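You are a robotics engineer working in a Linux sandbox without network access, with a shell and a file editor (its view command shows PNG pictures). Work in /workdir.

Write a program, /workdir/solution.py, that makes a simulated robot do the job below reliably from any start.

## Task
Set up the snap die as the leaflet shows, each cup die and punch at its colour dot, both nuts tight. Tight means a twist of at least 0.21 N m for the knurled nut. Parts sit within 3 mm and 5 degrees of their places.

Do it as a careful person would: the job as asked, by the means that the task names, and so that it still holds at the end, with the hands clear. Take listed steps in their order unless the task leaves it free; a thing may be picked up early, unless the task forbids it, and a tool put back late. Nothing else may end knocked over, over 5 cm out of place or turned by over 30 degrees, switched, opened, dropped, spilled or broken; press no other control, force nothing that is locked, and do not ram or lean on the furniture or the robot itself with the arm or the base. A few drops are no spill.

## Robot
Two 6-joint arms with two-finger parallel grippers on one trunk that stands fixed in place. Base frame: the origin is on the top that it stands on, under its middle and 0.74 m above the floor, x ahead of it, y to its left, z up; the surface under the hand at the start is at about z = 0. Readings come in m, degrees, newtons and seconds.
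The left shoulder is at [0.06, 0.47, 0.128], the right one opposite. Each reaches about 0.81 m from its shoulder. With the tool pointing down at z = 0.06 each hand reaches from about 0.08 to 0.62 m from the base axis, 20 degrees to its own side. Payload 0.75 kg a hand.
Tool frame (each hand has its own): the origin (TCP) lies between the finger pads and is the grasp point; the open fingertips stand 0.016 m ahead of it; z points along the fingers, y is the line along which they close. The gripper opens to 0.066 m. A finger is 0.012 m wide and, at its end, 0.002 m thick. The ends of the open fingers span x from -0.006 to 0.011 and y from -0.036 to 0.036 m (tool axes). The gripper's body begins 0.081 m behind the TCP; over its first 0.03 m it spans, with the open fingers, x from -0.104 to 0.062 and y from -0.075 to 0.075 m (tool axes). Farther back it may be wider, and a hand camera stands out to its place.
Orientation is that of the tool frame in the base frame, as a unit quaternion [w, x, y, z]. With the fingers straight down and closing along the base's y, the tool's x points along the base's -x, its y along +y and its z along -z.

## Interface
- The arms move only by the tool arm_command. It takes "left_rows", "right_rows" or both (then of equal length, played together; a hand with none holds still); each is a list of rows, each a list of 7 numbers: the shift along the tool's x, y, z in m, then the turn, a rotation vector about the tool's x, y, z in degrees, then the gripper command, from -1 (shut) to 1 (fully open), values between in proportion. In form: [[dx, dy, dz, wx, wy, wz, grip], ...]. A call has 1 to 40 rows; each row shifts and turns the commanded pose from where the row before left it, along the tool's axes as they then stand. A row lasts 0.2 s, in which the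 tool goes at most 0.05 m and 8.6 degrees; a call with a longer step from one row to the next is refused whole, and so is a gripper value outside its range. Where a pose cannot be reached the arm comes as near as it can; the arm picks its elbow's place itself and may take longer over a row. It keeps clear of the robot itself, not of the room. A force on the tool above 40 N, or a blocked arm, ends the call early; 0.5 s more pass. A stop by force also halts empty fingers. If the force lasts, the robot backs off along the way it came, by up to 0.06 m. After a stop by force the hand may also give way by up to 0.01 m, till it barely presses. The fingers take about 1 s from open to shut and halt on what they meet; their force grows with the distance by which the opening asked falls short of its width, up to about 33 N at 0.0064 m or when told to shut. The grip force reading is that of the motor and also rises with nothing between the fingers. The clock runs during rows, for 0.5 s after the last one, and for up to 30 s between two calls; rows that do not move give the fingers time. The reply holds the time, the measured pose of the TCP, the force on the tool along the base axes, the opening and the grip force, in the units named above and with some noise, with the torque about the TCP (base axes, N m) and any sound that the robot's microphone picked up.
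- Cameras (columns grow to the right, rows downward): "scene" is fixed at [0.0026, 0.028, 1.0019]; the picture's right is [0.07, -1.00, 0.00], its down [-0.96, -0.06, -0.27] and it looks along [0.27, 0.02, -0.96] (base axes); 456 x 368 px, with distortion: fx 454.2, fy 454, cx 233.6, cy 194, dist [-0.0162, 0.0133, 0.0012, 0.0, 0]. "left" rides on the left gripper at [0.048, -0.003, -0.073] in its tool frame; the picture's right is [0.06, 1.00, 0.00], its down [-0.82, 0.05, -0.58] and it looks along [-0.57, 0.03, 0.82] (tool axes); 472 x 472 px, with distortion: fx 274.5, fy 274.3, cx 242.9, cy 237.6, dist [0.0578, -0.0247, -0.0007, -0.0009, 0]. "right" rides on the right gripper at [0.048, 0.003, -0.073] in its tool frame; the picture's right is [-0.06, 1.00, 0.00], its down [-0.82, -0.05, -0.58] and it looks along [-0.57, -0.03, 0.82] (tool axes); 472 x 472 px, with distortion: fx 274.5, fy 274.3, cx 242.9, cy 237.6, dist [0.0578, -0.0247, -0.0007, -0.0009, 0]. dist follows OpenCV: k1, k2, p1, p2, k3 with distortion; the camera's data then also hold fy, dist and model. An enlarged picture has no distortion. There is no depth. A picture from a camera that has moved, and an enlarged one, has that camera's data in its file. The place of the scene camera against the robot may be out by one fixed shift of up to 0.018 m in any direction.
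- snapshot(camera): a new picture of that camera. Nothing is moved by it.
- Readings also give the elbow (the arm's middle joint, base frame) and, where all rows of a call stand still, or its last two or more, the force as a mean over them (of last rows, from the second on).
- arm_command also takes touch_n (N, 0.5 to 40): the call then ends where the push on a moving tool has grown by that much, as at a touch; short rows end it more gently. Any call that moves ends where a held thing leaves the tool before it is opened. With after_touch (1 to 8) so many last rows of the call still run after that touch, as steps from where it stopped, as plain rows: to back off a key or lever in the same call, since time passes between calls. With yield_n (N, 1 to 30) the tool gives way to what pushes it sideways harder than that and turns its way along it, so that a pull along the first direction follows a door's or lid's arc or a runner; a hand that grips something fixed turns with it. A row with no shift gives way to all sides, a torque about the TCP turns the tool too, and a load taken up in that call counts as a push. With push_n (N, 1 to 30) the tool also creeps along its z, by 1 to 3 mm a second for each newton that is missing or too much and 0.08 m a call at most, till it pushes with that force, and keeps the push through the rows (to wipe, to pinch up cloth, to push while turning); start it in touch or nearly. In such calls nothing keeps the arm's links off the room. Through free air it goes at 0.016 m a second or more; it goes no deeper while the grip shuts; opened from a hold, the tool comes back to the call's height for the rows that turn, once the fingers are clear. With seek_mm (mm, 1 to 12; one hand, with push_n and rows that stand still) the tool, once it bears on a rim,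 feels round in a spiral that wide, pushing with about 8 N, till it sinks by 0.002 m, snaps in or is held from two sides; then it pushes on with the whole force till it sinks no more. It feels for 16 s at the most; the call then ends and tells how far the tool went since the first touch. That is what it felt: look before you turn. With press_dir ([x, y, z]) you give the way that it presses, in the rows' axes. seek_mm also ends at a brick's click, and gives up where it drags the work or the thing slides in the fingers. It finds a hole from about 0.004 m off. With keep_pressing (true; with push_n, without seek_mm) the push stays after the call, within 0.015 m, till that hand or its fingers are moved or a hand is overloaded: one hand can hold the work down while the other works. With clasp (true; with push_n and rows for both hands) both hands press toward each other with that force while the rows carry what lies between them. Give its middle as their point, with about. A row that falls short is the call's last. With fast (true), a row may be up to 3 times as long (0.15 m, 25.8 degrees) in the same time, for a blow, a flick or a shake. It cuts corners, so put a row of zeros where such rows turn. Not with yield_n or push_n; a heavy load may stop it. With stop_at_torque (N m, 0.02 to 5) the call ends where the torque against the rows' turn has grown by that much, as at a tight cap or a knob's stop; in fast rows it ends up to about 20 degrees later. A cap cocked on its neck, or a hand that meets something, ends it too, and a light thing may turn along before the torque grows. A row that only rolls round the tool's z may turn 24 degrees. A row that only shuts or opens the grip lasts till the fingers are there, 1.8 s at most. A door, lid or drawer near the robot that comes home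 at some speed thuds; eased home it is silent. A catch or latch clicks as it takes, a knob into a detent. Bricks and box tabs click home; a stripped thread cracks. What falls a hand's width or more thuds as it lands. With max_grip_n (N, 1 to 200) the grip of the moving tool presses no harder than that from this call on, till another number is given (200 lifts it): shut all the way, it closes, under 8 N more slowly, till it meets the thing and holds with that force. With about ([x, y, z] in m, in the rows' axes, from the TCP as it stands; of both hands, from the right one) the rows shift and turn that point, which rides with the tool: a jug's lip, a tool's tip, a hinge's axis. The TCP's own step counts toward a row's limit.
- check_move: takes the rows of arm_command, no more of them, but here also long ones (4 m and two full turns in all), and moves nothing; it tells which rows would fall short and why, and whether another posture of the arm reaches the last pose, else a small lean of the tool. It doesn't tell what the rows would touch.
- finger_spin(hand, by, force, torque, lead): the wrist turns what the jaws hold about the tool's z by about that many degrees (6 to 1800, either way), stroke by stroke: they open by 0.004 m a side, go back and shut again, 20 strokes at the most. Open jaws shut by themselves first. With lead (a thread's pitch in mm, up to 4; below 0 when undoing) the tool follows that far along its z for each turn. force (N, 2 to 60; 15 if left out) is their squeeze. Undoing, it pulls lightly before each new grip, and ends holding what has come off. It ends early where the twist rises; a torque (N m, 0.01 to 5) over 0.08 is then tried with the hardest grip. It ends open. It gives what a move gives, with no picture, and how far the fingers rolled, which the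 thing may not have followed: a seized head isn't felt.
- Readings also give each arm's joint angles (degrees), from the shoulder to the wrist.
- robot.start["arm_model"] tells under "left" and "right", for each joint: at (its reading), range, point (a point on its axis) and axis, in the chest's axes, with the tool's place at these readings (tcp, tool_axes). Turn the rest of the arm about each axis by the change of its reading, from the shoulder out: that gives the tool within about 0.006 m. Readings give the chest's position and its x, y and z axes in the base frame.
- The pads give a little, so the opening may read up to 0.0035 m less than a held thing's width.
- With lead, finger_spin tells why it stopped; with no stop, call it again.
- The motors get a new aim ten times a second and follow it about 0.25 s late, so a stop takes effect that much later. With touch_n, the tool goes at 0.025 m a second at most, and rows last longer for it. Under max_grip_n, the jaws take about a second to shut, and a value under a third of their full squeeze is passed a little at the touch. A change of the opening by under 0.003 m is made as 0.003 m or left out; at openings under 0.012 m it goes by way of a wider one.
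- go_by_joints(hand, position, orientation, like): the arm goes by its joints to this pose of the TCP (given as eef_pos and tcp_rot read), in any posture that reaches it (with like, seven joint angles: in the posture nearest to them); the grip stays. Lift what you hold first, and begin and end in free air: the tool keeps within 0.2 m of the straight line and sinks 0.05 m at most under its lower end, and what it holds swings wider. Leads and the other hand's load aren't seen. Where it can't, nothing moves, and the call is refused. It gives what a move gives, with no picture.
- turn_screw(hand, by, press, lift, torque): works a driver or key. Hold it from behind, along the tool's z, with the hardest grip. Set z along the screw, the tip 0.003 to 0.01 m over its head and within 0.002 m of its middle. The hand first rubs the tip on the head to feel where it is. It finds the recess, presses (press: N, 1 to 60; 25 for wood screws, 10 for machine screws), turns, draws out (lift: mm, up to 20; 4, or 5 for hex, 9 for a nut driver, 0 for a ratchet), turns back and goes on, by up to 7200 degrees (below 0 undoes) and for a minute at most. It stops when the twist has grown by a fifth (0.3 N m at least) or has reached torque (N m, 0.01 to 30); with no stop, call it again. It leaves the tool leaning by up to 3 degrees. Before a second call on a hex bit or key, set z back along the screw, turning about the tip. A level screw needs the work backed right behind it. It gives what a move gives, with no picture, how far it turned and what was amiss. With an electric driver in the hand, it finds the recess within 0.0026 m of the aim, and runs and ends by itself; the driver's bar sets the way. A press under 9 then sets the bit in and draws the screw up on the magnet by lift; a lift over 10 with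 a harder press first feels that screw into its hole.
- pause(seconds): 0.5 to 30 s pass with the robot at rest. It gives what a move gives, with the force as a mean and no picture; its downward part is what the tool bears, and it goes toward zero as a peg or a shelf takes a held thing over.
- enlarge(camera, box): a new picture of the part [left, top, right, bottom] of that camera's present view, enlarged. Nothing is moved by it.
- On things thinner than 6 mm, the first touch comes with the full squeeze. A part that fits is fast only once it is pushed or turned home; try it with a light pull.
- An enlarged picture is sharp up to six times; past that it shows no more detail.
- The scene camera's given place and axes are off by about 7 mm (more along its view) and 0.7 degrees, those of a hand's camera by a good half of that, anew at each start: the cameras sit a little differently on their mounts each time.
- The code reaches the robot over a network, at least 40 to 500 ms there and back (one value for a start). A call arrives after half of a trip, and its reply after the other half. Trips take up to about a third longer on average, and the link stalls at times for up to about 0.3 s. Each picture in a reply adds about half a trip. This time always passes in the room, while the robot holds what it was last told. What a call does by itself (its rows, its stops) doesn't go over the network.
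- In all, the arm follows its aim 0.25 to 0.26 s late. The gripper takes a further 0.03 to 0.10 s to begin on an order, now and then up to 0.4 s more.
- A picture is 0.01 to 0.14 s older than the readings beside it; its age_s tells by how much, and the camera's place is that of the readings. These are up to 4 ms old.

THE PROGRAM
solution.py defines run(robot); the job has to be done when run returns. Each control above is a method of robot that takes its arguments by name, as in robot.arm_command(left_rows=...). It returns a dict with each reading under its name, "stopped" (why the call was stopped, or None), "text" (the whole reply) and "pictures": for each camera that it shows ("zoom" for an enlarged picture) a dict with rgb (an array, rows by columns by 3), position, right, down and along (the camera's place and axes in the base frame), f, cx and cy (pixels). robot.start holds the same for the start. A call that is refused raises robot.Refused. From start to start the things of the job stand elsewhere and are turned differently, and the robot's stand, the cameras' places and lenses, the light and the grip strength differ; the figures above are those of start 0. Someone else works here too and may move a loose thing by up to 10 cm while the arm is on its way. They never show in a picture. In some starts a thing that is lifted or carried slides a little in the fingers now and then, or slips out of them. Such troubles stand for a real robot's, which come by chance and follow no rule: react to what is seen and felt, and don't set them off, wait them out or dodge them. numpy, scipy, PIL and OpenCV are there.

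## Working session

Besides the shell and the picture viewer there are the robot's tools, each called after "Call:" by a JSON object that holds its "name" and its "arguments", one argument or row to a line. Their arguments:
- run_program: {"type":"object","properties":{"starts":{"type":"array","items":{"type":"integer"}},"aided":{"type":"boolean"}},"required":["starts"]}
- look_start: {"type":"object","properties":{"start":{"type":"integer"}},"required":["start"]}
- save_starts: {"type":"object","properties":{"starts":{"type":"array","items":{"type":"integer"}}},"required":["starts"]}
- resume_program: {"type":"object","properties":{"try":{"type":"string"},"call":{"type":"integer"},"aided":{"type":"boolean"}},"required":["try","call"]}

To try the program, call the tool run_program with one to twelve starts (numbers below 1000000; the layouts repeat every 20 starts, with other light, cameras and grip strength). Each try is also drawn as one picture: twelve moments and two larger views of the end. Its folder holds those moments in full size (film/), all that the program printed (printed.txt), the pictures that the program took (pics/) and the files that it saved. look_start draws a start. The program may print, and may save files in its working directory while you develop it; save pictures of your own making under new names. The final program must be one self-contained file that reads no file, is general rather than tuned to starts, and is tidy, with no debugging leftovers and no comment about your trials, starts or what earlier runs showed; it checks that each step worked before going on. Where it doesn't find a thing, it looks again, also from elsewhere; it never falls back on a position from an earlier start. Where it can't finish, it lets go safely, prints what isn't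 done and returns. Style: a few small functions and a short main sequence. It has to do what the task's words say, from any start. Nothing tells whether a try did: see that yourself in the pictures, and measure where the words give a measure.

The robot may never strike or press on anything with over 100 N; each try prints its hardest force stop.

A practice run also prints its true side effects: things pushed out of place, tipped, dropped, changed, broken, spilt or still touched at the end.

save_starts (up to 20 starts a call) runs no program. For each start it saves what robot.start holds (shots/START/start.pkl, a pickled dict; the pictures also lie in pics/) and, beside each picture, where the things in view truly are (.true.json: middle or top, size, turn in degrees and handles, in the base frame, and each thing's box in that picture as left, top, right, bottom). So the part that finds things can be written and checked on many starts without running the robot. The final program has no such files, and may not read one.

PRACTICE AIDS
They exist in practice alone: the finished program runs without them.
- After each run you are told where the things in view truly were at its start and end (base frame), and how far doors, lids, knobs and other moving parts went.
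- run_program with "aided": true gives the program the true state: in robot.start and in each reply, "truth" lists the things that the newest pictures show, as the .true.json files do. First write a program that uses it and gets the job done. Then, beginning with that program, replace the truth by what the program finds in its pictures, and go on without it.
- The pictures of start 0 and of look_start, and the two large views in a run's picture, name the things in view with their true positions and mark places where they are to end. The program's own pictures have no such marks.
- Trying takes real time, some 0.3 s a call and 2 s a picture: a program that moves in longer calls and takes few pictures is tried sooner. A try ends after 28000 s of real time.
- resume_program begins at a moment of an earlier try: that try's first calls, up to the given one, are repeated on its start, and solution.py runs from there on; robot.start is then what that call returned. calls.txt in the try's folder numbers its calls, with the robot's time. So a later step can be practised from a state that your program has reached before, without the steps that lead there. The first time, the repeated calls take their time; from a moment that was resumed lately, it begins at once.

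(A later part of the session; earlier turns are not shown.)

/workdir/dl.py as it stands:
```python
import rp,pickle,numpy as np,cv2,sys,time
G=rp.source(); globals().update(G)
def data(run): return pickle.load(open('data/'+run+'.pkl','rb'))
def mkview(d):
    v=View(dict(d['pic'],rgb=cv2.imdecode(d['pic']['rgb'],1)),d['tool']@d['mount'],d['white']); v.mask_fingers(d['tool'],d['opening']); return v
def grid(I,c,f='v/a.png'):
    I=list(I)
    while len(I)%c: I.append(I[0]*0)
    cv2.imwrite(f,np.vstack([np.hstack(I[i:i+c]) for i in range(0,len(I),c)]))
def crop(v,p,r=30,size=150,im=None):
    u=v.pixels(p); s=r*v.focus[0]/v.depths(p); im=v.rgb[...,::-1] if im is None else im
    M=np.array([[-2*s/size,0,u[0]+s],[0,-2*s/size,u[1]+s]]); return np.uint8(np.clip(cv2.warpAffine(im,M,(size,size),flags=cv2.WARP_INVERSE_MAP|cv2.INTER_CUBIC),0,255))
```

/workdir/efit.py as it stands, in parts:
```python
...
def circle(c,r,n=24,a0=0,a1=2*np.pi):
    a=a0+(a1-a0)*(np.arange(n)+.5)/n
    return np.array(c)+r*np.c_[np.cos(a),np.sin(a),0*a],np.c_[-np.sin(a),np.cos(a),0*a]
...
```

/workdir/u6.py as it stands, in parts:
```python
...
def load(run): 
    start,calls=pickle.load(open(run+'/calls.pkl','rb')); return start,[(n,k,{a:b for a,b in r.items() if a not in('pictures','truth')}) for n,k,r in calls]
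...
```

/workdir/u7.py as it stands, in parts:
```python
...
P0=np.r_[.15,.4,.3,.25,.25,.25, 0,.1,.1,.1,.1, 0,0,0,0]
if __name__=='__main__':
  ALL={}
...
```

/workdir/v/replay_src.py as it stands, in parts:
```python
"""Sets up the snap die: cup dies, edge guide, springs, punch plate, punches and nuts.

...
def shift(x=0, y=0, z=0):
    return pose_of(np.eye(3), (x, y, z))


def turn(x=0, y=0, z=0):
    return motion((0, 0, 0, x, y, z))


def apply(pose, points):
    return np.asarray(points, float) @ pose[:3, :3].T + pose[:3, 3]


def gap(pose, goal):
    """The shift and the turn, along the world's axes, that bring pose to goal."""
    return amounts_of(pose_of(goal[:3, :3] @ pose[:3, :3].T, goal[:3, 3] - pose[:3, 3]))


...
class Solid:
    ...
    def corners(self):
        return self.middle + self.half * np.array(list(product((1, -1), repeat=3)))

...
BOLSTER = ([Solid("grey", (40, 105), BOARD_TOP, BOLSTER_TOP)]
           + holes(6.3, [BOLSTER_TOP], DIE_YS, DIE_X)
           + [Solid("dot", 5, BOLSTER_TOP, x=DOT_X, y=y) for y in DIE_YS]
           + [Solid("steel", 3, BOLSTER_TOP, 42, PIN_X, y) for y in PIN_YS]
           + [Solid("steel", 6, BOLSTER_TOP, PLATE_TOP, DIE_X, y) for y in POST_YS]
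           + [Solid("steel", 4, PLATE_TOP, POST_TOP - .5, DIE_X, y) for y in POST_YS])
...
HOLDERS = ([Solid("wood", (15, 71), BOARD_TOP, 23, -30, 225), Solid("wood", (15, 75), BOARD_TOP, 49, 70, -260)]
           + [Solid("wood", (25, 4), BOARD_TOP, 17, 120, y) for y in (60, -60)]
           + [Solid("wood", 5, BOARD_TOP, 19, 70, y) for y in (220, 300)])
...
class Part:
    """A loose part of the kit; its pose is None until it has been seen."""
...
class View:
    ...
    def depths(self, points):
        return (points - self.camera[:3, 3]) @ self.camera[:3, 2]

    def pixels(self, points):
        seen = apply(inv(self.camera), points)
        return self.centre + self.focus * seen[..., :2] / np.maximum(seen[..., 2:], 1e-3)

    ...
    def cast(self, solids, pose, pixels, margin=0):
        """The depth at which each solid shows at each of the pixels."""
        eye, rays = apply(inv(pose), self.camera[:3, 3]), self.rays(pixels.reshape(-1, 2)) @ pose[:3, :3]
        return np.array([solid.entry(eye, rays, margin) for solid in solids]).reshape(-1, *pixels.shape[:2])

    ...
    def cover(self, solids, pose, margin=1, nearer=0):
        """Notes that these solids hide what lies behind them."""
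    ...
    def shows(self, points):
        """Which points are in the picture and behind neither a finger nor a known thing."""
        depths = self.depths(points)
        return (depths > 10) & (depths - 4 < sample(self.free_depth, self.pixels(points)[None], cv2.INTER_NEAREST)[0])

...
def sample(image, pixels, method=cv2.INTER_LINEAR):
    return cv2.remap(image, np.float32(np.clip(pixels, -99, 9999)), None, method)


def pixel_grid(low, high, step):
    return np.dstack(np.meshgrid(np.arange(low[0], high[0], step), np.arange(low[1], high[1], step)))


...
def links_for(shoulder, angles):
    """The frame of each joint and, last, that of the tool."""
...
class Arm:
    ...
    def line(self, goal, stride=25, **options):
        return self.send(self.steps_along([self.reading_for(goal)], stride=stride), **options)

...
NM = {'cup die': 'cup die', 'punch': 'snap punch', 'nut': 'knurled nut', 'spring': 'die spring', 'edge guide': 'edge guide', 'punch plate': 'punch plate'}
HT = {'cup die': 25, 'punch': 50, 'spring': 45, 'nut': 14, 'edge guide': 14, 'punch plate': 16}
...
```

View /workdir/v/a.png

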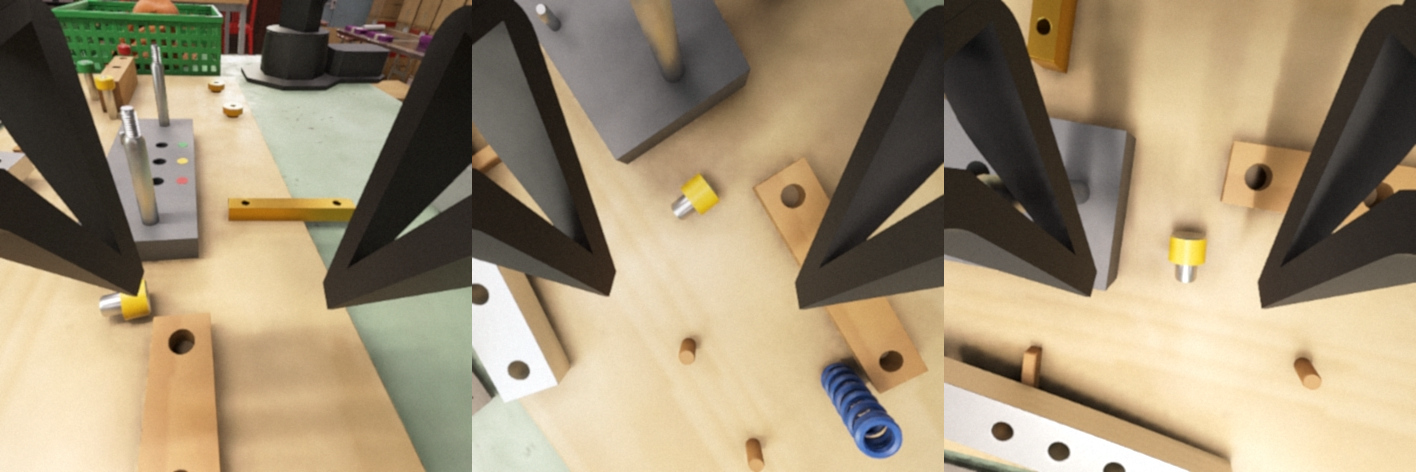

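```bash
cd /workdir && cat > u11.py <<'EOF'
from dl import *
np.set_printoptions(precision=2,suppress=True)
S={}
for rn in ('013_start1','013_start19'):
    O=pickle.load(open('runs/'+rn+'/x.pkl','rb'))
    for side in ('left','right'):
        E=[o for o in O if o[0]==side and o[1]!='park']; sh=np.zeros(3); R=[]
        for o in E:
            C,M=links_for(sh,o[2])[-1],links_for(sh,o[3])[-1]; g=gap(C,M); Rz=turn(z=-o[2][0])[:3,:3]; R.append(np.r_[Rz@g[:3],Rz@g[3:]])
        R=np.array(R)
        for name,sl in (('fwd1',slice(7,13)),('back',slice(19,25)),('fwd2',slice(35,41)),('rep',slice(41,51)),('sweep',slice(54,62))):
            X=R[sl]-R[sl].mean(0); S.setdefault(name,[]).append(X)
        print(rn,side,'rep radial',R[41:51,0],'tang',R[41:51,1])
for k,L in S.items():
    A=np.vstack(L); ac=np.vstack([X[1:]*X[:-1] for X in L]).mean(0)/A.var(0); print(k,'sd',A.std(0),'ac',ac)
EOF
python u11.py
```

```text
013_start1 left rep radial [-1.54 -0.57 -1.54 -0.89 -0.3  -1.82 -1.44 -1.07 -1.43 -0.72] tang [3.91 1.32 2.88 2.41 2.65 1.55 3.06 3.31 3.28 3.12]
013_start1 right rep radial [-0.74 -0.99  1.36 -0.44 -0.02 -1.27 -0.81  0.07 -0.64 -0.61] tang [5.19 4.52 5.17 3.57 3.87 3.95 4.61 3.91 4.25 3.71]
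013_start19 left rep radial [-0.58 -1.81  0.29  1.68 -0.89 -0.35 -0.61 -0.66  0.22  0.04] tang [0.88 1.33 1.43 1.46 1.97 2.12 2.27 2.18 3.98 2.82]
013_start19 right rep radial [-2.48  1.13  0.63 -0.1   0.12  0.45 -1.1  -2.12 -1.03 -0.78] tang [ 1.74 -1.99  0.98 -1.24  1.84  0.67 -0.27  0.03 -0.9   0.21]
fwd1 sd [0.32 0.46 0.58 0.11 0.13 0.11] ac [ 0.01 -0.2   0.12 -0.16 -0.23  0.43]
back sd [0.52 0.49 0.52 0.13 0.13 0.06] ac [ 0.39  0.25 -0.1  -0.34 -0.14  0.3 ]
fwd2 sd [0.29 0.36 0.53 0.09 0.13 0.03] ac [ 0.03  0.49 -0.07 -0.31 -0.2   0.05]
rep sd [0.83 0.87 1.06 0.11 0.11 0.07] ac [-0.04 -0.22 -0.02 -0.06 -0.2   0.12]
sweep sd [0.56 0.55 0.6  0.1  0.11 0.12] ac [ 0.36  0.17  0.38 -0.32 -0.12  0.12]
```

```bash
cd /workdir && cat > u12.py <<'EOF'
from dl import *
KIND={v:k for k,v in NM.items()}
RUNS=['012_start%d'%s for s in (1,3,7,13,17,19)]
def true_pose(t):
    k=KIND[t['name']]; return shift(*t['c'])@turn(z=t['yaw']+90)@shift(z=-HT[k]/2)
if __name__=='__main__':
  S={}
  for rn in RUNS:
    for d in data(rn):
        if d['tag'] not in('learn','inspect','track','seated'): continue
        v=mkview(d); v.cover(BOLSTER+HOLDERS,np.eye(4)); hsv=cv2.cvtColor(v.rgb/v.white,cv2.COLOR_RGB2HSV)
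        for t in d['truth']:
            if t['name'] not in KIND or t['tilt']>1 or t['name']=='punch plate' or not v.shows(t['c'][None]+(0,0,6))[0] or v.depths(t['c'])>260: continue
            p=Part(KIND[t['name']],'c'); P=true_pose(t); u=v.pixels(apply(P,p.body.corners())); g=pixel_grid(np.clip(u.min(0),0,470),np.clip(u.max(0),1,471),2)
            if g.size<20: continue
            D=v.cast(p.solids,P,g); m=(D.argmin(0)==0)&np.isfinite(D[0])&(sample(v.free_depth,g,0)>D[0]-3); m=cv2.erode(np.uint8(m),np.ones((3,3)))>0
            if m.sum()<10: continue
            x=sample(hsv,g,0)[m]; h=np.median((x[:,0]+20)%360)-20; col='red' if h<20 else 'yellow' if h<80 else 'green' if h<180 else 'blue'
            S.setdefault((p.kind,col),[]).append(x[np.random.choice(len(x),40)])
        g=np.random.rand(300,3)*(300,760,0)+(-120,-380,9); g=g[v.shows(g)&(v.depths(g)<300)]
        if len(g): S.setdefault(('board',''),[]).append(sample(hsv,v.pixels(g)[None],0)[0])
        g=np.random.rand(300,3)*(100,760,0)+(-240,-380,0); g=g[v.shows(g)&(v.depths(g)<300)]
        if len(g): S.setdefault(('table',''),[]).append(sample(hsv,v.pixels(g)[None],0)[0])
  for k,L in sorted(S.items()):
    x=np.vstack(L); x[:,0]=(x[:,0]+20)%360-20; x[:,1]*=100; print(k,len(L),*[np.percentile(x[:,j],(2,10,50,90,98)).round().astype(int) for j in range(3)])
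  pickle.dump(S,open('hsv.pkl','wb'))
  im=np.full((500,1000,3),255,np.uint8)
  for k,c in [(('board',''),(160,160,160)),(('table',''),(200,220,200)),(('nut','yellow'),(0,0,255)),(('edge guide','yellow'),(255,0,0)),(('punch','yellow'),(0,180,0)),(('cup die','yellow'),(0,0,0)),(('punch','red'),(200,0,200)),(('cup die','red'),(200,0,200)),(('punch','green'),(200,200,0)),(('cup die','green'),(200,200,0))]:
    x=np.vstack(S[k]); x=x[np.random.choice(len(x),6000 if k[0]=='board' else 1200)]
    for h,s,_ in x: cv2.circle(im,(int(((h+20)%360)*5),int(500-s*500)),1,c,-1)
  for h in range(0,180,10): cv2.line(im,((h+20)*5,0),((h+20)*5,500),(220,220,220)); cv2.putText(im,str(h),((h+20)*5,495),0,.4,0)
  for s in range(1,10): cv2.line(im,(0,s*50),(1000,s*50),(220,220,220))
  cv2.imwrite('v/a.png',im)
EOF
python u12.py
```

```text
('board', '') 335 [ 32  35  40  45 159] [ 3 21 30 39 54] [ 81 140 206 239 253]
('cup die', 'blue') 1 [-13  -4 331 335 337] [2 2 2 3 3] [199 215 227 231 233]
('cup die', 'green') 38 [ 77 104 124 133 199] [22 39 54 62 67] [ 24  30  53 117 136]
('cup die', 'red') 40 [-1  0  4 10 21] [ 9 58 73 79 82] [ 38  48  85 146 183]
('cup die', 'yellow') 117 [17 37 43 47 74] [ 2  5 80 89 92] [ 43  63 119 181 214]
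('edge guide', 'green') 3 [ 30  46 125 218 221] [ 1  2  9 74 79] [ 88 140 213 260 261]
('edge guide', 'yellow') 94 [ 26  37  41  52 128] [ 5 24 73 83 89] [ 49  67 153 249 268]
('nut', 'yellow') 130 [33 36 42 51 65] [11 36 75 82 89] [ 81 103 193 249 264]
('punch', 'green') 58 [ 92 110 127 131 133] [19 30 48 57 63] [ 37  58 124 189 214]
('punch', 'red') 52 [-1  0  1  8 19] [40 55 69 77 80] [ 58  81 146 209 236]
('punch', 'yellow') 76 [40 41 46 52 57] [46 58 79 89 91] [ 68 103 189 243 256]
('spring', 'blue') 69 [217 219 222 227 235] [12 33 49 60 66] [ 38  53  84 155 189]
('table', '') 215 [ 42  94 101 107 111] [10 12 14 16 66] [ 88 127 171 202 221]
```

View /workdir/v/a.png

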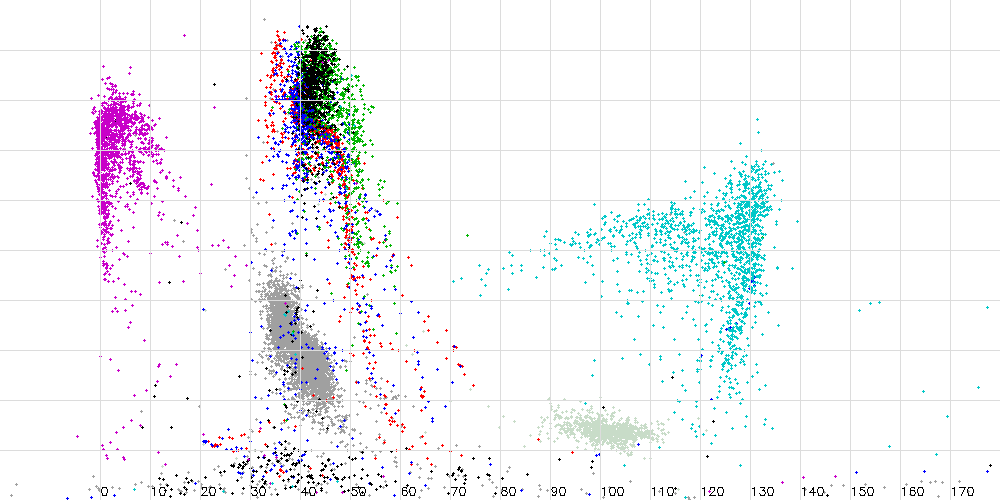

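```bash
cd /workdir && ls && wc -l src/* && cat build.py && cat src/a_shapes.py src/b_view.py
```

```text
T5.pkl
build.py
cal.pkl
data
dev.py
dl.py
ds.pkl
dv.py
e2.py
e3.py
e4.py
e5.py
efit.py
fr.pkl
g1.py
g2.py
g3.py
g3.txt
g4.py
g5.py
g6.py
hsv.pkl
mkds.py
mont.py
o1
o2
pics
replay.py
rp.py
runs
sh.py
shots
show.py
solution.py
src
start0
t1.py
t2.py
t3.py
t4.py
t5.py
t6.py
t7.py
t8.py
tr.py
truth.pkl
u1.py
u10.py
u11.py
u12.py
u2.py
u3.py
u4.py
u5.py
u6.py
u7.py
u8.py
u9.py
v
x1.py
xlib.py
  203 src/a_shapes.py
  212 src/b_view.py
   82 src/c_model.py
  105 src/d_find.py
  156 src/e_arm.py
  116 src/f_plan.py
  124 src/g_bench.py
  273 src/h_job.py
 1271 total
# build.py dev|final [python lines for dev]
import sys,glob,re
s=''.join(open(f).read() for f in sorted(glob.glob('/workdir/src/*.py')))
if sys.argv[1]=='final': s=''.join(l for l in s.splitlines(True) if not l.rstrip().endswith('#D'))
else: s+=open('/workdir/dev.py').read()+'\n'.join(sys.argv[2:])+'\n'
open('/workdir/solution.py','w').write(s); compile(s,'solution.py','exec')
"""Sets up the snap die: cup dies, edge guide, springs, punch plate, punches and nuts.

Lengths are in mm and angles in degrees. The world frame lies on the table under the middle of
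the bolster, x away from the robot, y to its left. A pose is a 4 x 4 matrix.
"""
from collections import namedtuple
from itertools import combinations, permutations, product

import cv2
import numpy as np
from numpy.linalg import inv, norm
from scipy.optimize import least_squares
from scipy.spatial.transform import Rotation


# ---------------------------------------------------------------- poses

def pose_of(axes, place):
    pose = np.eye(4)
    pose[:3, :3], pose[:3, 3] = axes, place
    return pose


def motion(amounts):
    """The pose for a shift and a rotation vector, six numbers in all."""
    return pose_of(cv2.Rodrigues(np.radians(np.array(amounts[3:], float)))[0], amounts[:3])


def amounts_of(pose):
    return np.r_[pose[:3, 3], Rotation.from_matrix(pose[:3, :3]).as_rotvec(degrees=True)]


def shift(x=0, y=0, z=0):
    return pose_of(np.eye(3), (x, y, z))


def turn(x=0, y=0, z=0):
    return motion((0, 0, 0, x, y, z))


def apply(pose, points):
    return np.asarray(points, float) @ pose[:3, :3].T + pose[:3, 3]


def gap(pose, goal):
    """The shift and the turn, along the world's axes, that bring pose to goal."""
    return amounts_of(pose_of(goal[:3, :3] @ pose[:3, :3].T, goal[:3, 3] - pose[:3, 3]))


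def moved(pose, amounts):
    return pose_of(motion(amounts)[:3, :3] @ pose[:3, :3], pose[:3, 3] + amounts[:3])


def slant(pose):
    """The angle between the pose's z and the vertical."""
    return np.degrees(np.arccos(np.clip(pose[2, 2], -1, 1)))


def hand_pose(place, heading, lean=0):
    """Fingers down, the camera looking along heading, the tips leaning that way by lean."""
    return shift(*place) @ turn(z=heading) @ turn(y=180 - lean)


# ---------------------------------------------------------------- shapes

class Solid:
    """An upright cylinder (one radius) or box (two half widths). A flat one is a hole or a mark."""

    def __init__(self, paint, size, bottom, top=None, x=0, y=0):
        top = bottom if top is None else top
        self.paint, self.round, self.flat = paint, np.isscalar(size), top == bottom
        self.middle = np.array([x, y, (bottom + top) / 2])
        self.half = np.r_[np.ones(2) * size, max((top - bottom) / 2, .05)]

    def outline(self, eye):
        """Points on the edges that could show from eye, and the edges' directions."""
        wide, long, high = self.half
        lines, pieces = [], []
        if self.round:
            angle = np.linspace(0, 2 * np.pi, int(8 + 2.4 * wide), endpoint=False)
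            ring = np.c_[np.cos(angle), np.sin(angle), 0 * angle]
            pieces = [(wide * ring + (0, 0, z), np.cross(ring, (0, 0, 1)))
                      for z in ([0] if self.flat else [high, -high])]
            x, y, _ = eye - self.middle
            spread = np.arccos(min(1, wide / max(np.hypot(x, y), 1e-6)))
            if spread > 0 and high > 1:
                lines = [(np.array([wide * np.cos(a), wide * np.sin(a), 0]), 2)
                         for a in np.arctan2(y, x) + np.array([spread, -spread])]
        else:
            lines = [(np.roll((0, a, b), axis) * self.half, axis)
                     for axis, a, b in product(range(3), (1, -1), (1, -1))]
        for middle, axis in lines:
            count = int(max(2, min(self.half[axis] * .7, 10 + self.half[axis] * .2)))
            along = np.tile(np.eye(3)[axis], (count, 1))
            steps = (np.arange(count)[:, None] + .5) / count * 2 - 1
            pieces.append((middle + along * steps * self.half[axis], along))
        return self.middle + np.vstack([p for p, _ in pieces]), np.vstack([d for _, d in pieces])

    def entry(self, eye, rays, margin=0):
        """How many ray lengths from eye each ray enters the solid; infinite where it misses."""
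        start, half = eye - self.middle, self.half + margin
        with np.errstate(divide="ignore", invalid="ignore"):
            one, two = (-half - start) / rays, (half - start) / rays
            near, far = np.minimum(one, two), np.maximum(one, two)
            if self.round:
                a, b = (rays[:, :2] ** 2).sum(1), rays[:, :2] @ start[:2]
                root = np.sqrt(b * b - a * (start[:2] @ start[:2] - half[0] ** 2))
                near[:, 0], far[:, 0] = (-b - root) / a, (-b + root) / a
            near, far = near.max(1), far.min(1)
            return np.where((near < far) & (near > 0), near, np.inf)

    def distance(self, points):
        offset = np.abs(points - self.middle)
        if self.round:
            offset[..., 0], offset[..., 1] = np.hypot(offset[..., 0], offset[..., 1]), 0
        offset -= self.half
        return norm(np.maximum(offset, 0), axis=-1) + np.minimum(offset.max(-1), 0)

    def corners(self):
        return self.middle + self.half * np.array(list(product((1, -1), repeat=3)))

    def shifted(self, place):
        x, y, z = self.middle + place
        high = 0 if self.flat else self.half[2]
        return Solid(self.paint, self.half[0] if self.round else self.half[:2], z - high, z + high, x, y)


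def holes(radius, heights, places, x=0):
    return [Solid("dark", radius, z, x=x, y=y) for z in heights for y in places]


BOARD_TOP, BOLSTER_TOP, PLATE_TOP, POST_TOP = 9, 31, 92, 106
DIE_X, DOT_X, PIN_X = -8, -29, 28
DIE_YS, POST_YS, PIN_YS = (34, 0, -34), (85, -85), (38, -38)

BOLSTER = ([Solid("grey", (40, 105), BOARD_TOP, BOLSTER_TOP)]
           + holes(6.3, [BOLSTER_TOP], DIE_YS, DIE_X)
           + [Solid("dot", 5, BOLSTER_TOP, x=DOT_X, y=y) for y in DIE_YS]
           + [Solid("steel", 3, BOLSTER_TOP, 42, PIN_X, y) for y in PIN_YS]
           + [Solid("steel", 6, BOLSTER_TOP, PLATE_TOP, DIE_X, y) for y in POST_YS]
           + [Solid("steel", 4, PLATE_TOP, POST_TOP - .5, DIE_X, y) for y in POST_YS])


BOARD = Solid("wood", (160, 390), 0, BOARD_TOP, x=30)
HOLDERS = ([Solid("wood", (15, 71), BOARD_TOP, 23, -30, 225), Solid("wood", (15, 75), BOARD_TOP, 49, 70, -260)]
           + [Solid("wood", (25, 4), BOARD_TOP, 17, 120, y) for y in (60, -60)]
           + [Solid("wood", 5, BOARD_TOP, 19, 70, y) for y in (220, 300)])
SURROUNDINGS = [([Solid("leaflet", (100, 285), 0, 300, x=100)], shift(197) @ turn(y=28)),
                ([Solid("basket", (170, 130), 0, 100, 45, -538)], np.eye(4))]


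def solids_of(kind, colour):
    """A part standing on the origin, a bar lying along y. The first solid is the one to grip."""
    return {
        "cup die": [Solid(colour, 10, 11, 24), Solid("steel", 6, .5, 11), Solid("lid", 9.8, 24.2)],
        "punch": [Solid(colour, 11, 39, 49), Solid("steel", 6, .5, 39), Solid("lid", 4, 50.2)],
        "spring": [Solid(colour, 9.9, .5, 44.5)] + holes(6.8, (.4, 44.6), [0]),
        "nut": [Solid(colour, 14.2, 4, 14), Solid(colour, 8, 0, 4)] + holes(4.45, (0, 14), [0]),
        "edge guide": [Solid(colour, (7, 52), 0, 14)] + holes(3.65, (0, 14), PIN_YS),
        "punch plate": [Solid("steel", (18, 102), 0, 16)] + holes(6.5, (0, 16), DIE_YS + POST_YS),
    }[kind]


def lowest_point(solids, pose):
    up = pose[2, :3]
    return pose[2, 3] + min(solid.middle @ up - solid.half[2] * abs(up[2]) - (
        solid.half[0] * norm(up[:2]) if solid.round else solid.half[:2] @ abs(up[:2])) for solid in solids)


def floor_under(place):
    return BOARD_TOP if BOARD.distance(np.r_[place[:2], 5.]) < 0 else 0


class Part:
    """A loose part of the kit; its pose is None until it has been seen."""

    #        height of the grip on it, of its foot when seated, where its foot meets the seat, where it is caught
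    LEVELS = {"cup die": (17.5, 20, BOLSTER_TOP, 27), "edge guide": (7.5, BOLSTER_TOP, 43, 38),
              "spring": (30, BOLSTER_TOP, POST_TOP, 86), "punch plate": (8, 76, POST_TOP, 86),
              "punch": (44.5, 53, PLATE_TOP, 84), "nut": (9, PLATE_TOP, POST_TOP, 105)}

    def __init__(self, kind, colour):
        self.kind, self.colour, self.pose = kind, colour, None
        self.name = f"{colour} {kind}" if kind in ("cup die", "punch") else kind
        self.grip_level, self.seat_level, self.entry_level, self.caught_level = self.LEVELS[kind]
        self.solids = solids_of(kind, colour)
        self.body = self.solids[0]
        self.width = 2 * self.body.half[0]
        self.points = np.vstack([solid.outline(solid.middle)[0][::3] for solid in self.solids if not solid.flat])

    def middle(self, pose=None):
        return apply(self.pose if pose is None else pose, self.body.middle)

    def attitudes(self):
        """The ways in which a round part can come to rest."""
        lying = {"cup die": 90, "punch": 83, "spring": 90, "nut": 35}[self.kind]
        standing = [0] if self.kind == "spring" else [0, 180]
        return [turn(y=tilt) for tilt in standing] + [turn(z=yaw) @ turn(y=lying) for yaw in range(0, 360, 20)]

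    def tilted(self, pose, x=0, y=0):
        return pose @ shift(*self.body.middle) @ turn(x, y) @ shift(*-self.body.middle)


# ---------------------------------------------------------------- pictures

def finger_edges(opening):
    """For each finger, the corners of its outline as the hand's camera sees it (tool frame)."""
    corners = np.array([[24, 32.6, -60], [8.1, 2.4, 16], [8.1, 0, 16], [-1.5, 0, 16], [-27.3, 6.6, -60]])
    return [(corners + (0, opening / 2, 0)) * (1, side, 1) for side in (1, -1)]


def ramp(values, zero, one):
    return np.clip((values - zero) / (one - zero), 0, 1)


class View:
    """A hand camera's picture, freed of distortion, with the camera's pose in the world."""

    HUES = {"red": (2, 17, .42), "yellow": (49, 14, .56), "green": (125, 34, .28), "blue": (222, 25, .28)}

    def __init__(self, picture, camera, white=1):
        self.camera, self.white, self.paints = camera, np.float32(white), {}
        self.focus = np.array([picture["f"], picture["fy"]])
        self.centre = np.array([picture["cx"], picture["cy"]])
        self.size = np.array(picture["rgb"].shape[1::-1])
        lens = np.vstack([np.c_[np.diag(self.focus), self.centre], (0, 0, 1)])
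        source, _ = cv2.initUndistortRectifyMap(lens, np.array(picture["dist"], float), None, lens,
                                                tuple(self.size), cv2.CV_32FC2)
        rgb = cv2.remap(np.float32(picture["rgb"]), source, None, cv2.INTER_CUBIC, None, cv2.BORDER_REPLICATE)
        self.rgb = cv2.GaussianBlur(np.clip(rgb, 0, 255), (0, 0), .8)
        self.tones = np.log(self.rgb + 25)
        self.free_depth = np.float32(((source > 2) & (source < self.size - 3)).all(2)) * 2000

    def paint(self, colour):
        """How much each pixel has that colour, from 0 to 1."""
        if colour not in self.paints:
            hue, saturation, value = cv2.split(cv2.cvtColor(self.rgb / self.white, cv2.COLOR_RGB2HSV))
            if colour == "lid":
                self.paints[colour] = ramp(saturation + .06 * ramp(abs(hue - 105), 45, 30), .2, .1)
            elif colour == "dark":
                around = cv2.morphologyEx(value, cv2.MORPH_CLOSE, np.ones((41, 41)))
                self.paints[colour] = ramp(value / (around + 1), .75, .55)
            else:
                middle, spread, least = self.HUES[colour]
                self.paints[colour] = (ramp(abs((hue - middle + 180) % 360 - 180), spread + 3, spread - 3)
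                                       * ramp(saturation, least - .06, least + .06) * ramp(value, 10, 25))
        return self.paints[colour]

    def depths(self, points):
        return (points - self.camera[:3, 3]) @ self.camera[:3, 2]

    def pixels(self, points):
        seen = apply(inv(self.camera), points)
        return self.centre + self.focus * seen[..., :2] / np.maximum(seen[..., 2:], 1e-3)

    def rays(self, pixels):
        flat = (np.asarray(pixels, float) - self.centre) / self.focus
        return np.concatenate([flat, np.ones(flat.shape[:-1] + (1,))], -1) @ self.camera[:3, :3].T

    def point_at(self, pixel, height):
        """Where the ray through the pixel passes this height."""
        ray, eye = self.rays(pixel), self.camera[:3, 3]
        return eye + ray * (height - eye[2]) / min(ray[2], -1e-3)

    def cast(self, solids, pose, pixels, margin=0):
        """The depth at which each solid shows at each of the pixels."""
        eye, rays = apply(inv(pose), self.camera[:3, 3]), self.rays(pixels.reshape(-1, 2)) @ pose[:3, :3]
        return np.array([solid.entry(eye, rays, margin) for solid in solids]).reshape(-1, *pixels.shape[:2])

    def mask_fingers(self, tool, opening):
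        fingers = np.zeros(self.free_depth.shape, np.uint8)
        for corners, x in zip(finger_edges(opening), (2000, -2000)):
            outline = np.vstack([self.pixels(apply(tool, corners)), (x, 2000)])
            cv2.fillPoly(fingers, [np.int32(outline.round())], 1)
        self.free_depth[cv2.dilate(fingers, np.ones((7, 7), np.uint8)) > 0] = 0

    def cover(self, solids, pose, margin=1, nearer=0):
        """Notes that these solids hide what lies behind them."""
        for solid in solids:
            corners = self.pixels(apply(pose, solid.corners()))
            low, high = (np.int32(np.clip(end, 0, self.size)) for end in (corners.min(0) - 9, corners.max(0) + 9))
            if (high > low).all() and not solid.flat:
                window = self.free_depth[low[1]:high[1], low[0]:high[0]]
                np.minimum(window, self.cast([solid], pose, pixel_grid(low, high, 1), margin)[0] - nearer, out=window)

    def shows(self, points):
        """Which points are in the picture and behind neither a finger nor a known thing."""
        depths = self.depths(points)
        return (depths > 10) & (depths - 4 < sample(self.free_depth, self.pixels(points)[None], cv2.INTER_NEAREST)[0])

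    def nearest_edges(self, pixels, normals, reach):
        """The offset along each normal to the strongest edge nearby, and that edge's strength."""
        steps = np.arange(-reach - 1, reach + 1.1, .5)
        lines = pixels[:, None] + steps[:, None] * normals[:, None]
        along = (normals[:, ::-1] * (1, -1))[:, None]
        profile = sum(sample(self.tones, lines + k * along) for k in (-1, 0, 1)) / 3
        slope = norm(profile[:, 2:] - profile[:, :-2], axis=2)
        before, here, after, steps = slope[:, :-2], slope[:, 1:-1], slope[:, 2:], steps[2:-2]
        peaks = np.where((here >= before) & (here >= after), here, 0)
        best = np.arange(len(pixels)), (peaks * np.exp(-(steps / reach) ** 2)).argmax(1)
        bend = np.minimum(before[best] - 2 * here[best] + after[best], -1e-9)
        return steps[best[1]] + np.clip(.25 * (before[best] - after[best]) / bend, -.5, .5), peaks[best]


def sample(image, pixels, method=cv2.INTER_LINEAR):
    return cv2.remap(image, np.float32(np.clip(pixels, -99, 9999)), None, method)


def pixel_grid(low, high, step):
    return np.dstack(np.meshgrid(np.arange(low[0], high[0], step), np.arange(low[1], high[1], step)))


def visible_edges(view, solids, pose):
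    eye = apply(inv(pose), view.camera[:3, 3])
    outlines = [solid.outline(eye) for solid in solids if solid.paint != "lid"
                and not (solid.flat and abs(eye[2] - solid.middle[2]) < .25 * norm(eye - solid.middle))]
    points, directions = map(np.vstack, zip(*outlines))
    clear = view.shows(apply(pose, points))
    for solid in solids:
        if not solid.flat:
            clear &= solid.entry(eye, points - eye, -.2) > 1
    return points[clear], directions[clear]


def edge_equations(view, points, directions, pose, reach):
    """For each edge point: how its pixel moves as pose does, how far off it is, how strong the edge is."""
    places = apply(pose, points)
    pixels = view.pixels(places)
    tangents = view.pixels(places + .01 * directions @ pose[:3, :3].T) - pixels
    normals = tangents[:, ::-1] * (1, -1) / (norm(tangents, axis=1, keepdims=True) + 1e-12)
    slope = np.c_[normals * view.focus, -(normals * (pixels - view.centre)).sum(1)] / view.depths(places)[:, None]
    slope = slope @ view.camera[:3, :3].T @ pose[:3, :3]
    return np.c_[slope, np.radians(np.cross(points, slope))], *view.nearest_edges(pixels, normals, reach)


Fit = namedtuple("Fit", "pose information share merit")


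def fit_edges(views, solids, pose, doubt, reaches=(7, 5, 3, 2, 2), frame=None, edges=visible_edges):
    """Moves pose onto the edges in the views. It is good to about doubt along and about the frame's axes."""
    first, into = pose, np.eye(4) if frame is None else inv(frame) @ pose
    scaled = np.kron(np.eye(2), into[:3, :3])
    scaled[:3, 3:] = np.radians(np.cross(into[:3, 3], into[:3, :3].T).T)
    scaled /= np.array(doubt)[:, None]
    prior = scaled.T @ scaled
    for reach in reaches:
        found = [(view, *edges(view, solids, pose)) for view in views]
        found = [edge_equations(*entry, pose, reach) for entry in found if len(entry[1])]
        if not found:
            return Fit(first, np.zeros((6, 6)), 0, 0)
        slopes, offsets, strengths = map(np.concatenate, zip(*found))
        trust, strayed, step = np.clip(strengths / .06 - .25, 0, 1), amounts_of(inv(first) @ pose), np.zeros(6)
        for width in np.array([1, .5, .3, .25, .25]) * reach:
            weights = trust / (1 + ((offsets - slopes @ step) / width) ** 2) / max(1, width) ** 2
            information = slopes.T @ (slopes * weights[:, None])
            step = np.linalg.solve(information + prior, slopes.T @ (weights * offsets) - prior @ strayed)
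        pose = pose @ motion(step)
    met = trust * np.exp(-(offsets - slopes @ step) ** 2)
    return Fit(pose, information, met.mean(), (met - .3).sum())


def spot_maps(tones):
    """How much each millimetre of a top view looks like a dark hole and like a colour dot."""
    soft = cv2.GaussianBlur(tones, (0, 0), 1)
    middle = cv2.GaussianBlur(tones, (0, 0), 1.8)
    steps = np.array([middle - np.roll(soft, (round(9 * np.cos(a)), round(9 * np.sin(a))), (0, 1))
                      for a in np.arange(8) * np.pi / 4])
    spots = [np.clip((steps @ np.float32(mix)).min(0), 0, .5)
             for mix in ((-.33, -.33, -.33), (1, -1, 0), (-1, 1, 0), (0, 1, -1))]
    return [cv2.dilate(cv2.GaussianBlur(spot, (0, 0), 1.5), np.ones((3, 3)))
            for spot in (spots[0], np.max(spots[1:], 0))]


def search_bolster(view):
    """Looks over a wide patch for the three holes and dots, then fits the bolster's edges."""
    grid = np.stack(np.meshgrid(np.arange(-130, 131), np.arange(-200, 201), [BOLSTER_TOP], indexing="ij"), -1)
    pixels = view.pixels(grid[:, :, 0])
    hole, dot = spot_maps(sample(view.tones, pixels))
    marks = np.array([(x, y, BOLSTER_TOP) for x in (DIE_X, DOT_X) for y in DIE_YS], float)
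    trials = []
    for yaw, deep, wide in product(range(-12, 13, 3), (.9, 1, 1.1), (.88, .94, 1, 1.06, 1.12)):
        cells = np.int32(apply(turn(z=yaw), marks * (deep, wide, 1))[:, :2].round())
        score = sum(np.roll(spots, -cell, (0, 1)) for spots, cell in zip([hole] * 3 + [dot] * 3, cells))
        trials.append((score.max(), (cells + np.unravel_index(score.argmax(), score.shape)) % score.shape))
    cells = max(trials, key=lambda trial: trial[0])[1]
    rough, seen = shift(*(grid[(*cells[1], 0)] - marks[1])), pixels[tuple(cells.T)]
    step = least_squares(lambda x: np.r_[(view.pixels(apply(rough @ motion(x), marks)) - seen).ravel(),
                                         x / np.repeat((20, 3.5), 3)], np.zeros(6), loss="soft_l1").x
    tilts = [shift(z=BOLSTER_TOP) @ turn(x, y) @ shift(z=-BOLSTER_TOP)
             for x, y in ((0, 0), (3, 0), (-3, 0), (0, 3), (0, -3))]
    return max((fit_edges([view], BOLSTER, rough @ motion(step) @ tilt, np.repeat((30, 8), 3), (8, 5, 3, 2, 2, 2))
                for tilt in tilts), key=lambda fit: fit.merit)


def fit_fingers(pictures, mount, opening):
    """The camera's true pose in the tool frame, from the dark fingers that stay put in all its pictures."""
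    view = View(dict(pictures[0], rgb=np.max([picture["rgb"] for picture in pictures], 0)), mount)
    points, directions, inward = [], [], []
    for corners in finger_edges(opening):
        for a, b, part, count in ((1, 0, .36, 16), (2, 3, 1, 8), (3, 4, .47, 16)):
            line = corners[b] - corners[a]
            points.append(corners[a] + np.outer((np.arange(count) + .5) / count * part, line))
            directions.append(np.tile(line / norm(line), (count, 1)))
            across = (view.pixels(corners[a] + .2 * line) - view.pixels(corners[a]))[::-1] * (1, -1)
            across *= np.sign(across @ (view.pixels(corners.mean(0)) - view.pixels(corners[a]))) / norm(across)
            inward.append(np.tile(across, (count, 1)))
    points, directions, inward = map(np.vstack, (points, directions, inward))
    offsets = np.array(list(product(np.arange(-14, 14.1), repeat=3)))
    pixels, light = view.pixels(points + offsets[:, None]), view.tones.mean(2)
    contrast = np.clip(sample(light, pixels - 3 * inward) - sample(light, pixels + 3 * inward), -.3, .5).mean(1)
    fit = fit_edges([view], None, shift(*offsets[contrast.argmax()]), np.repeat((5, .1), 3), (4, 3, 2, 2),
                    edges=lambda *_: (points, directions))
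    return inv(fit.pose) @ mount if fit.share > .5 else mount
```

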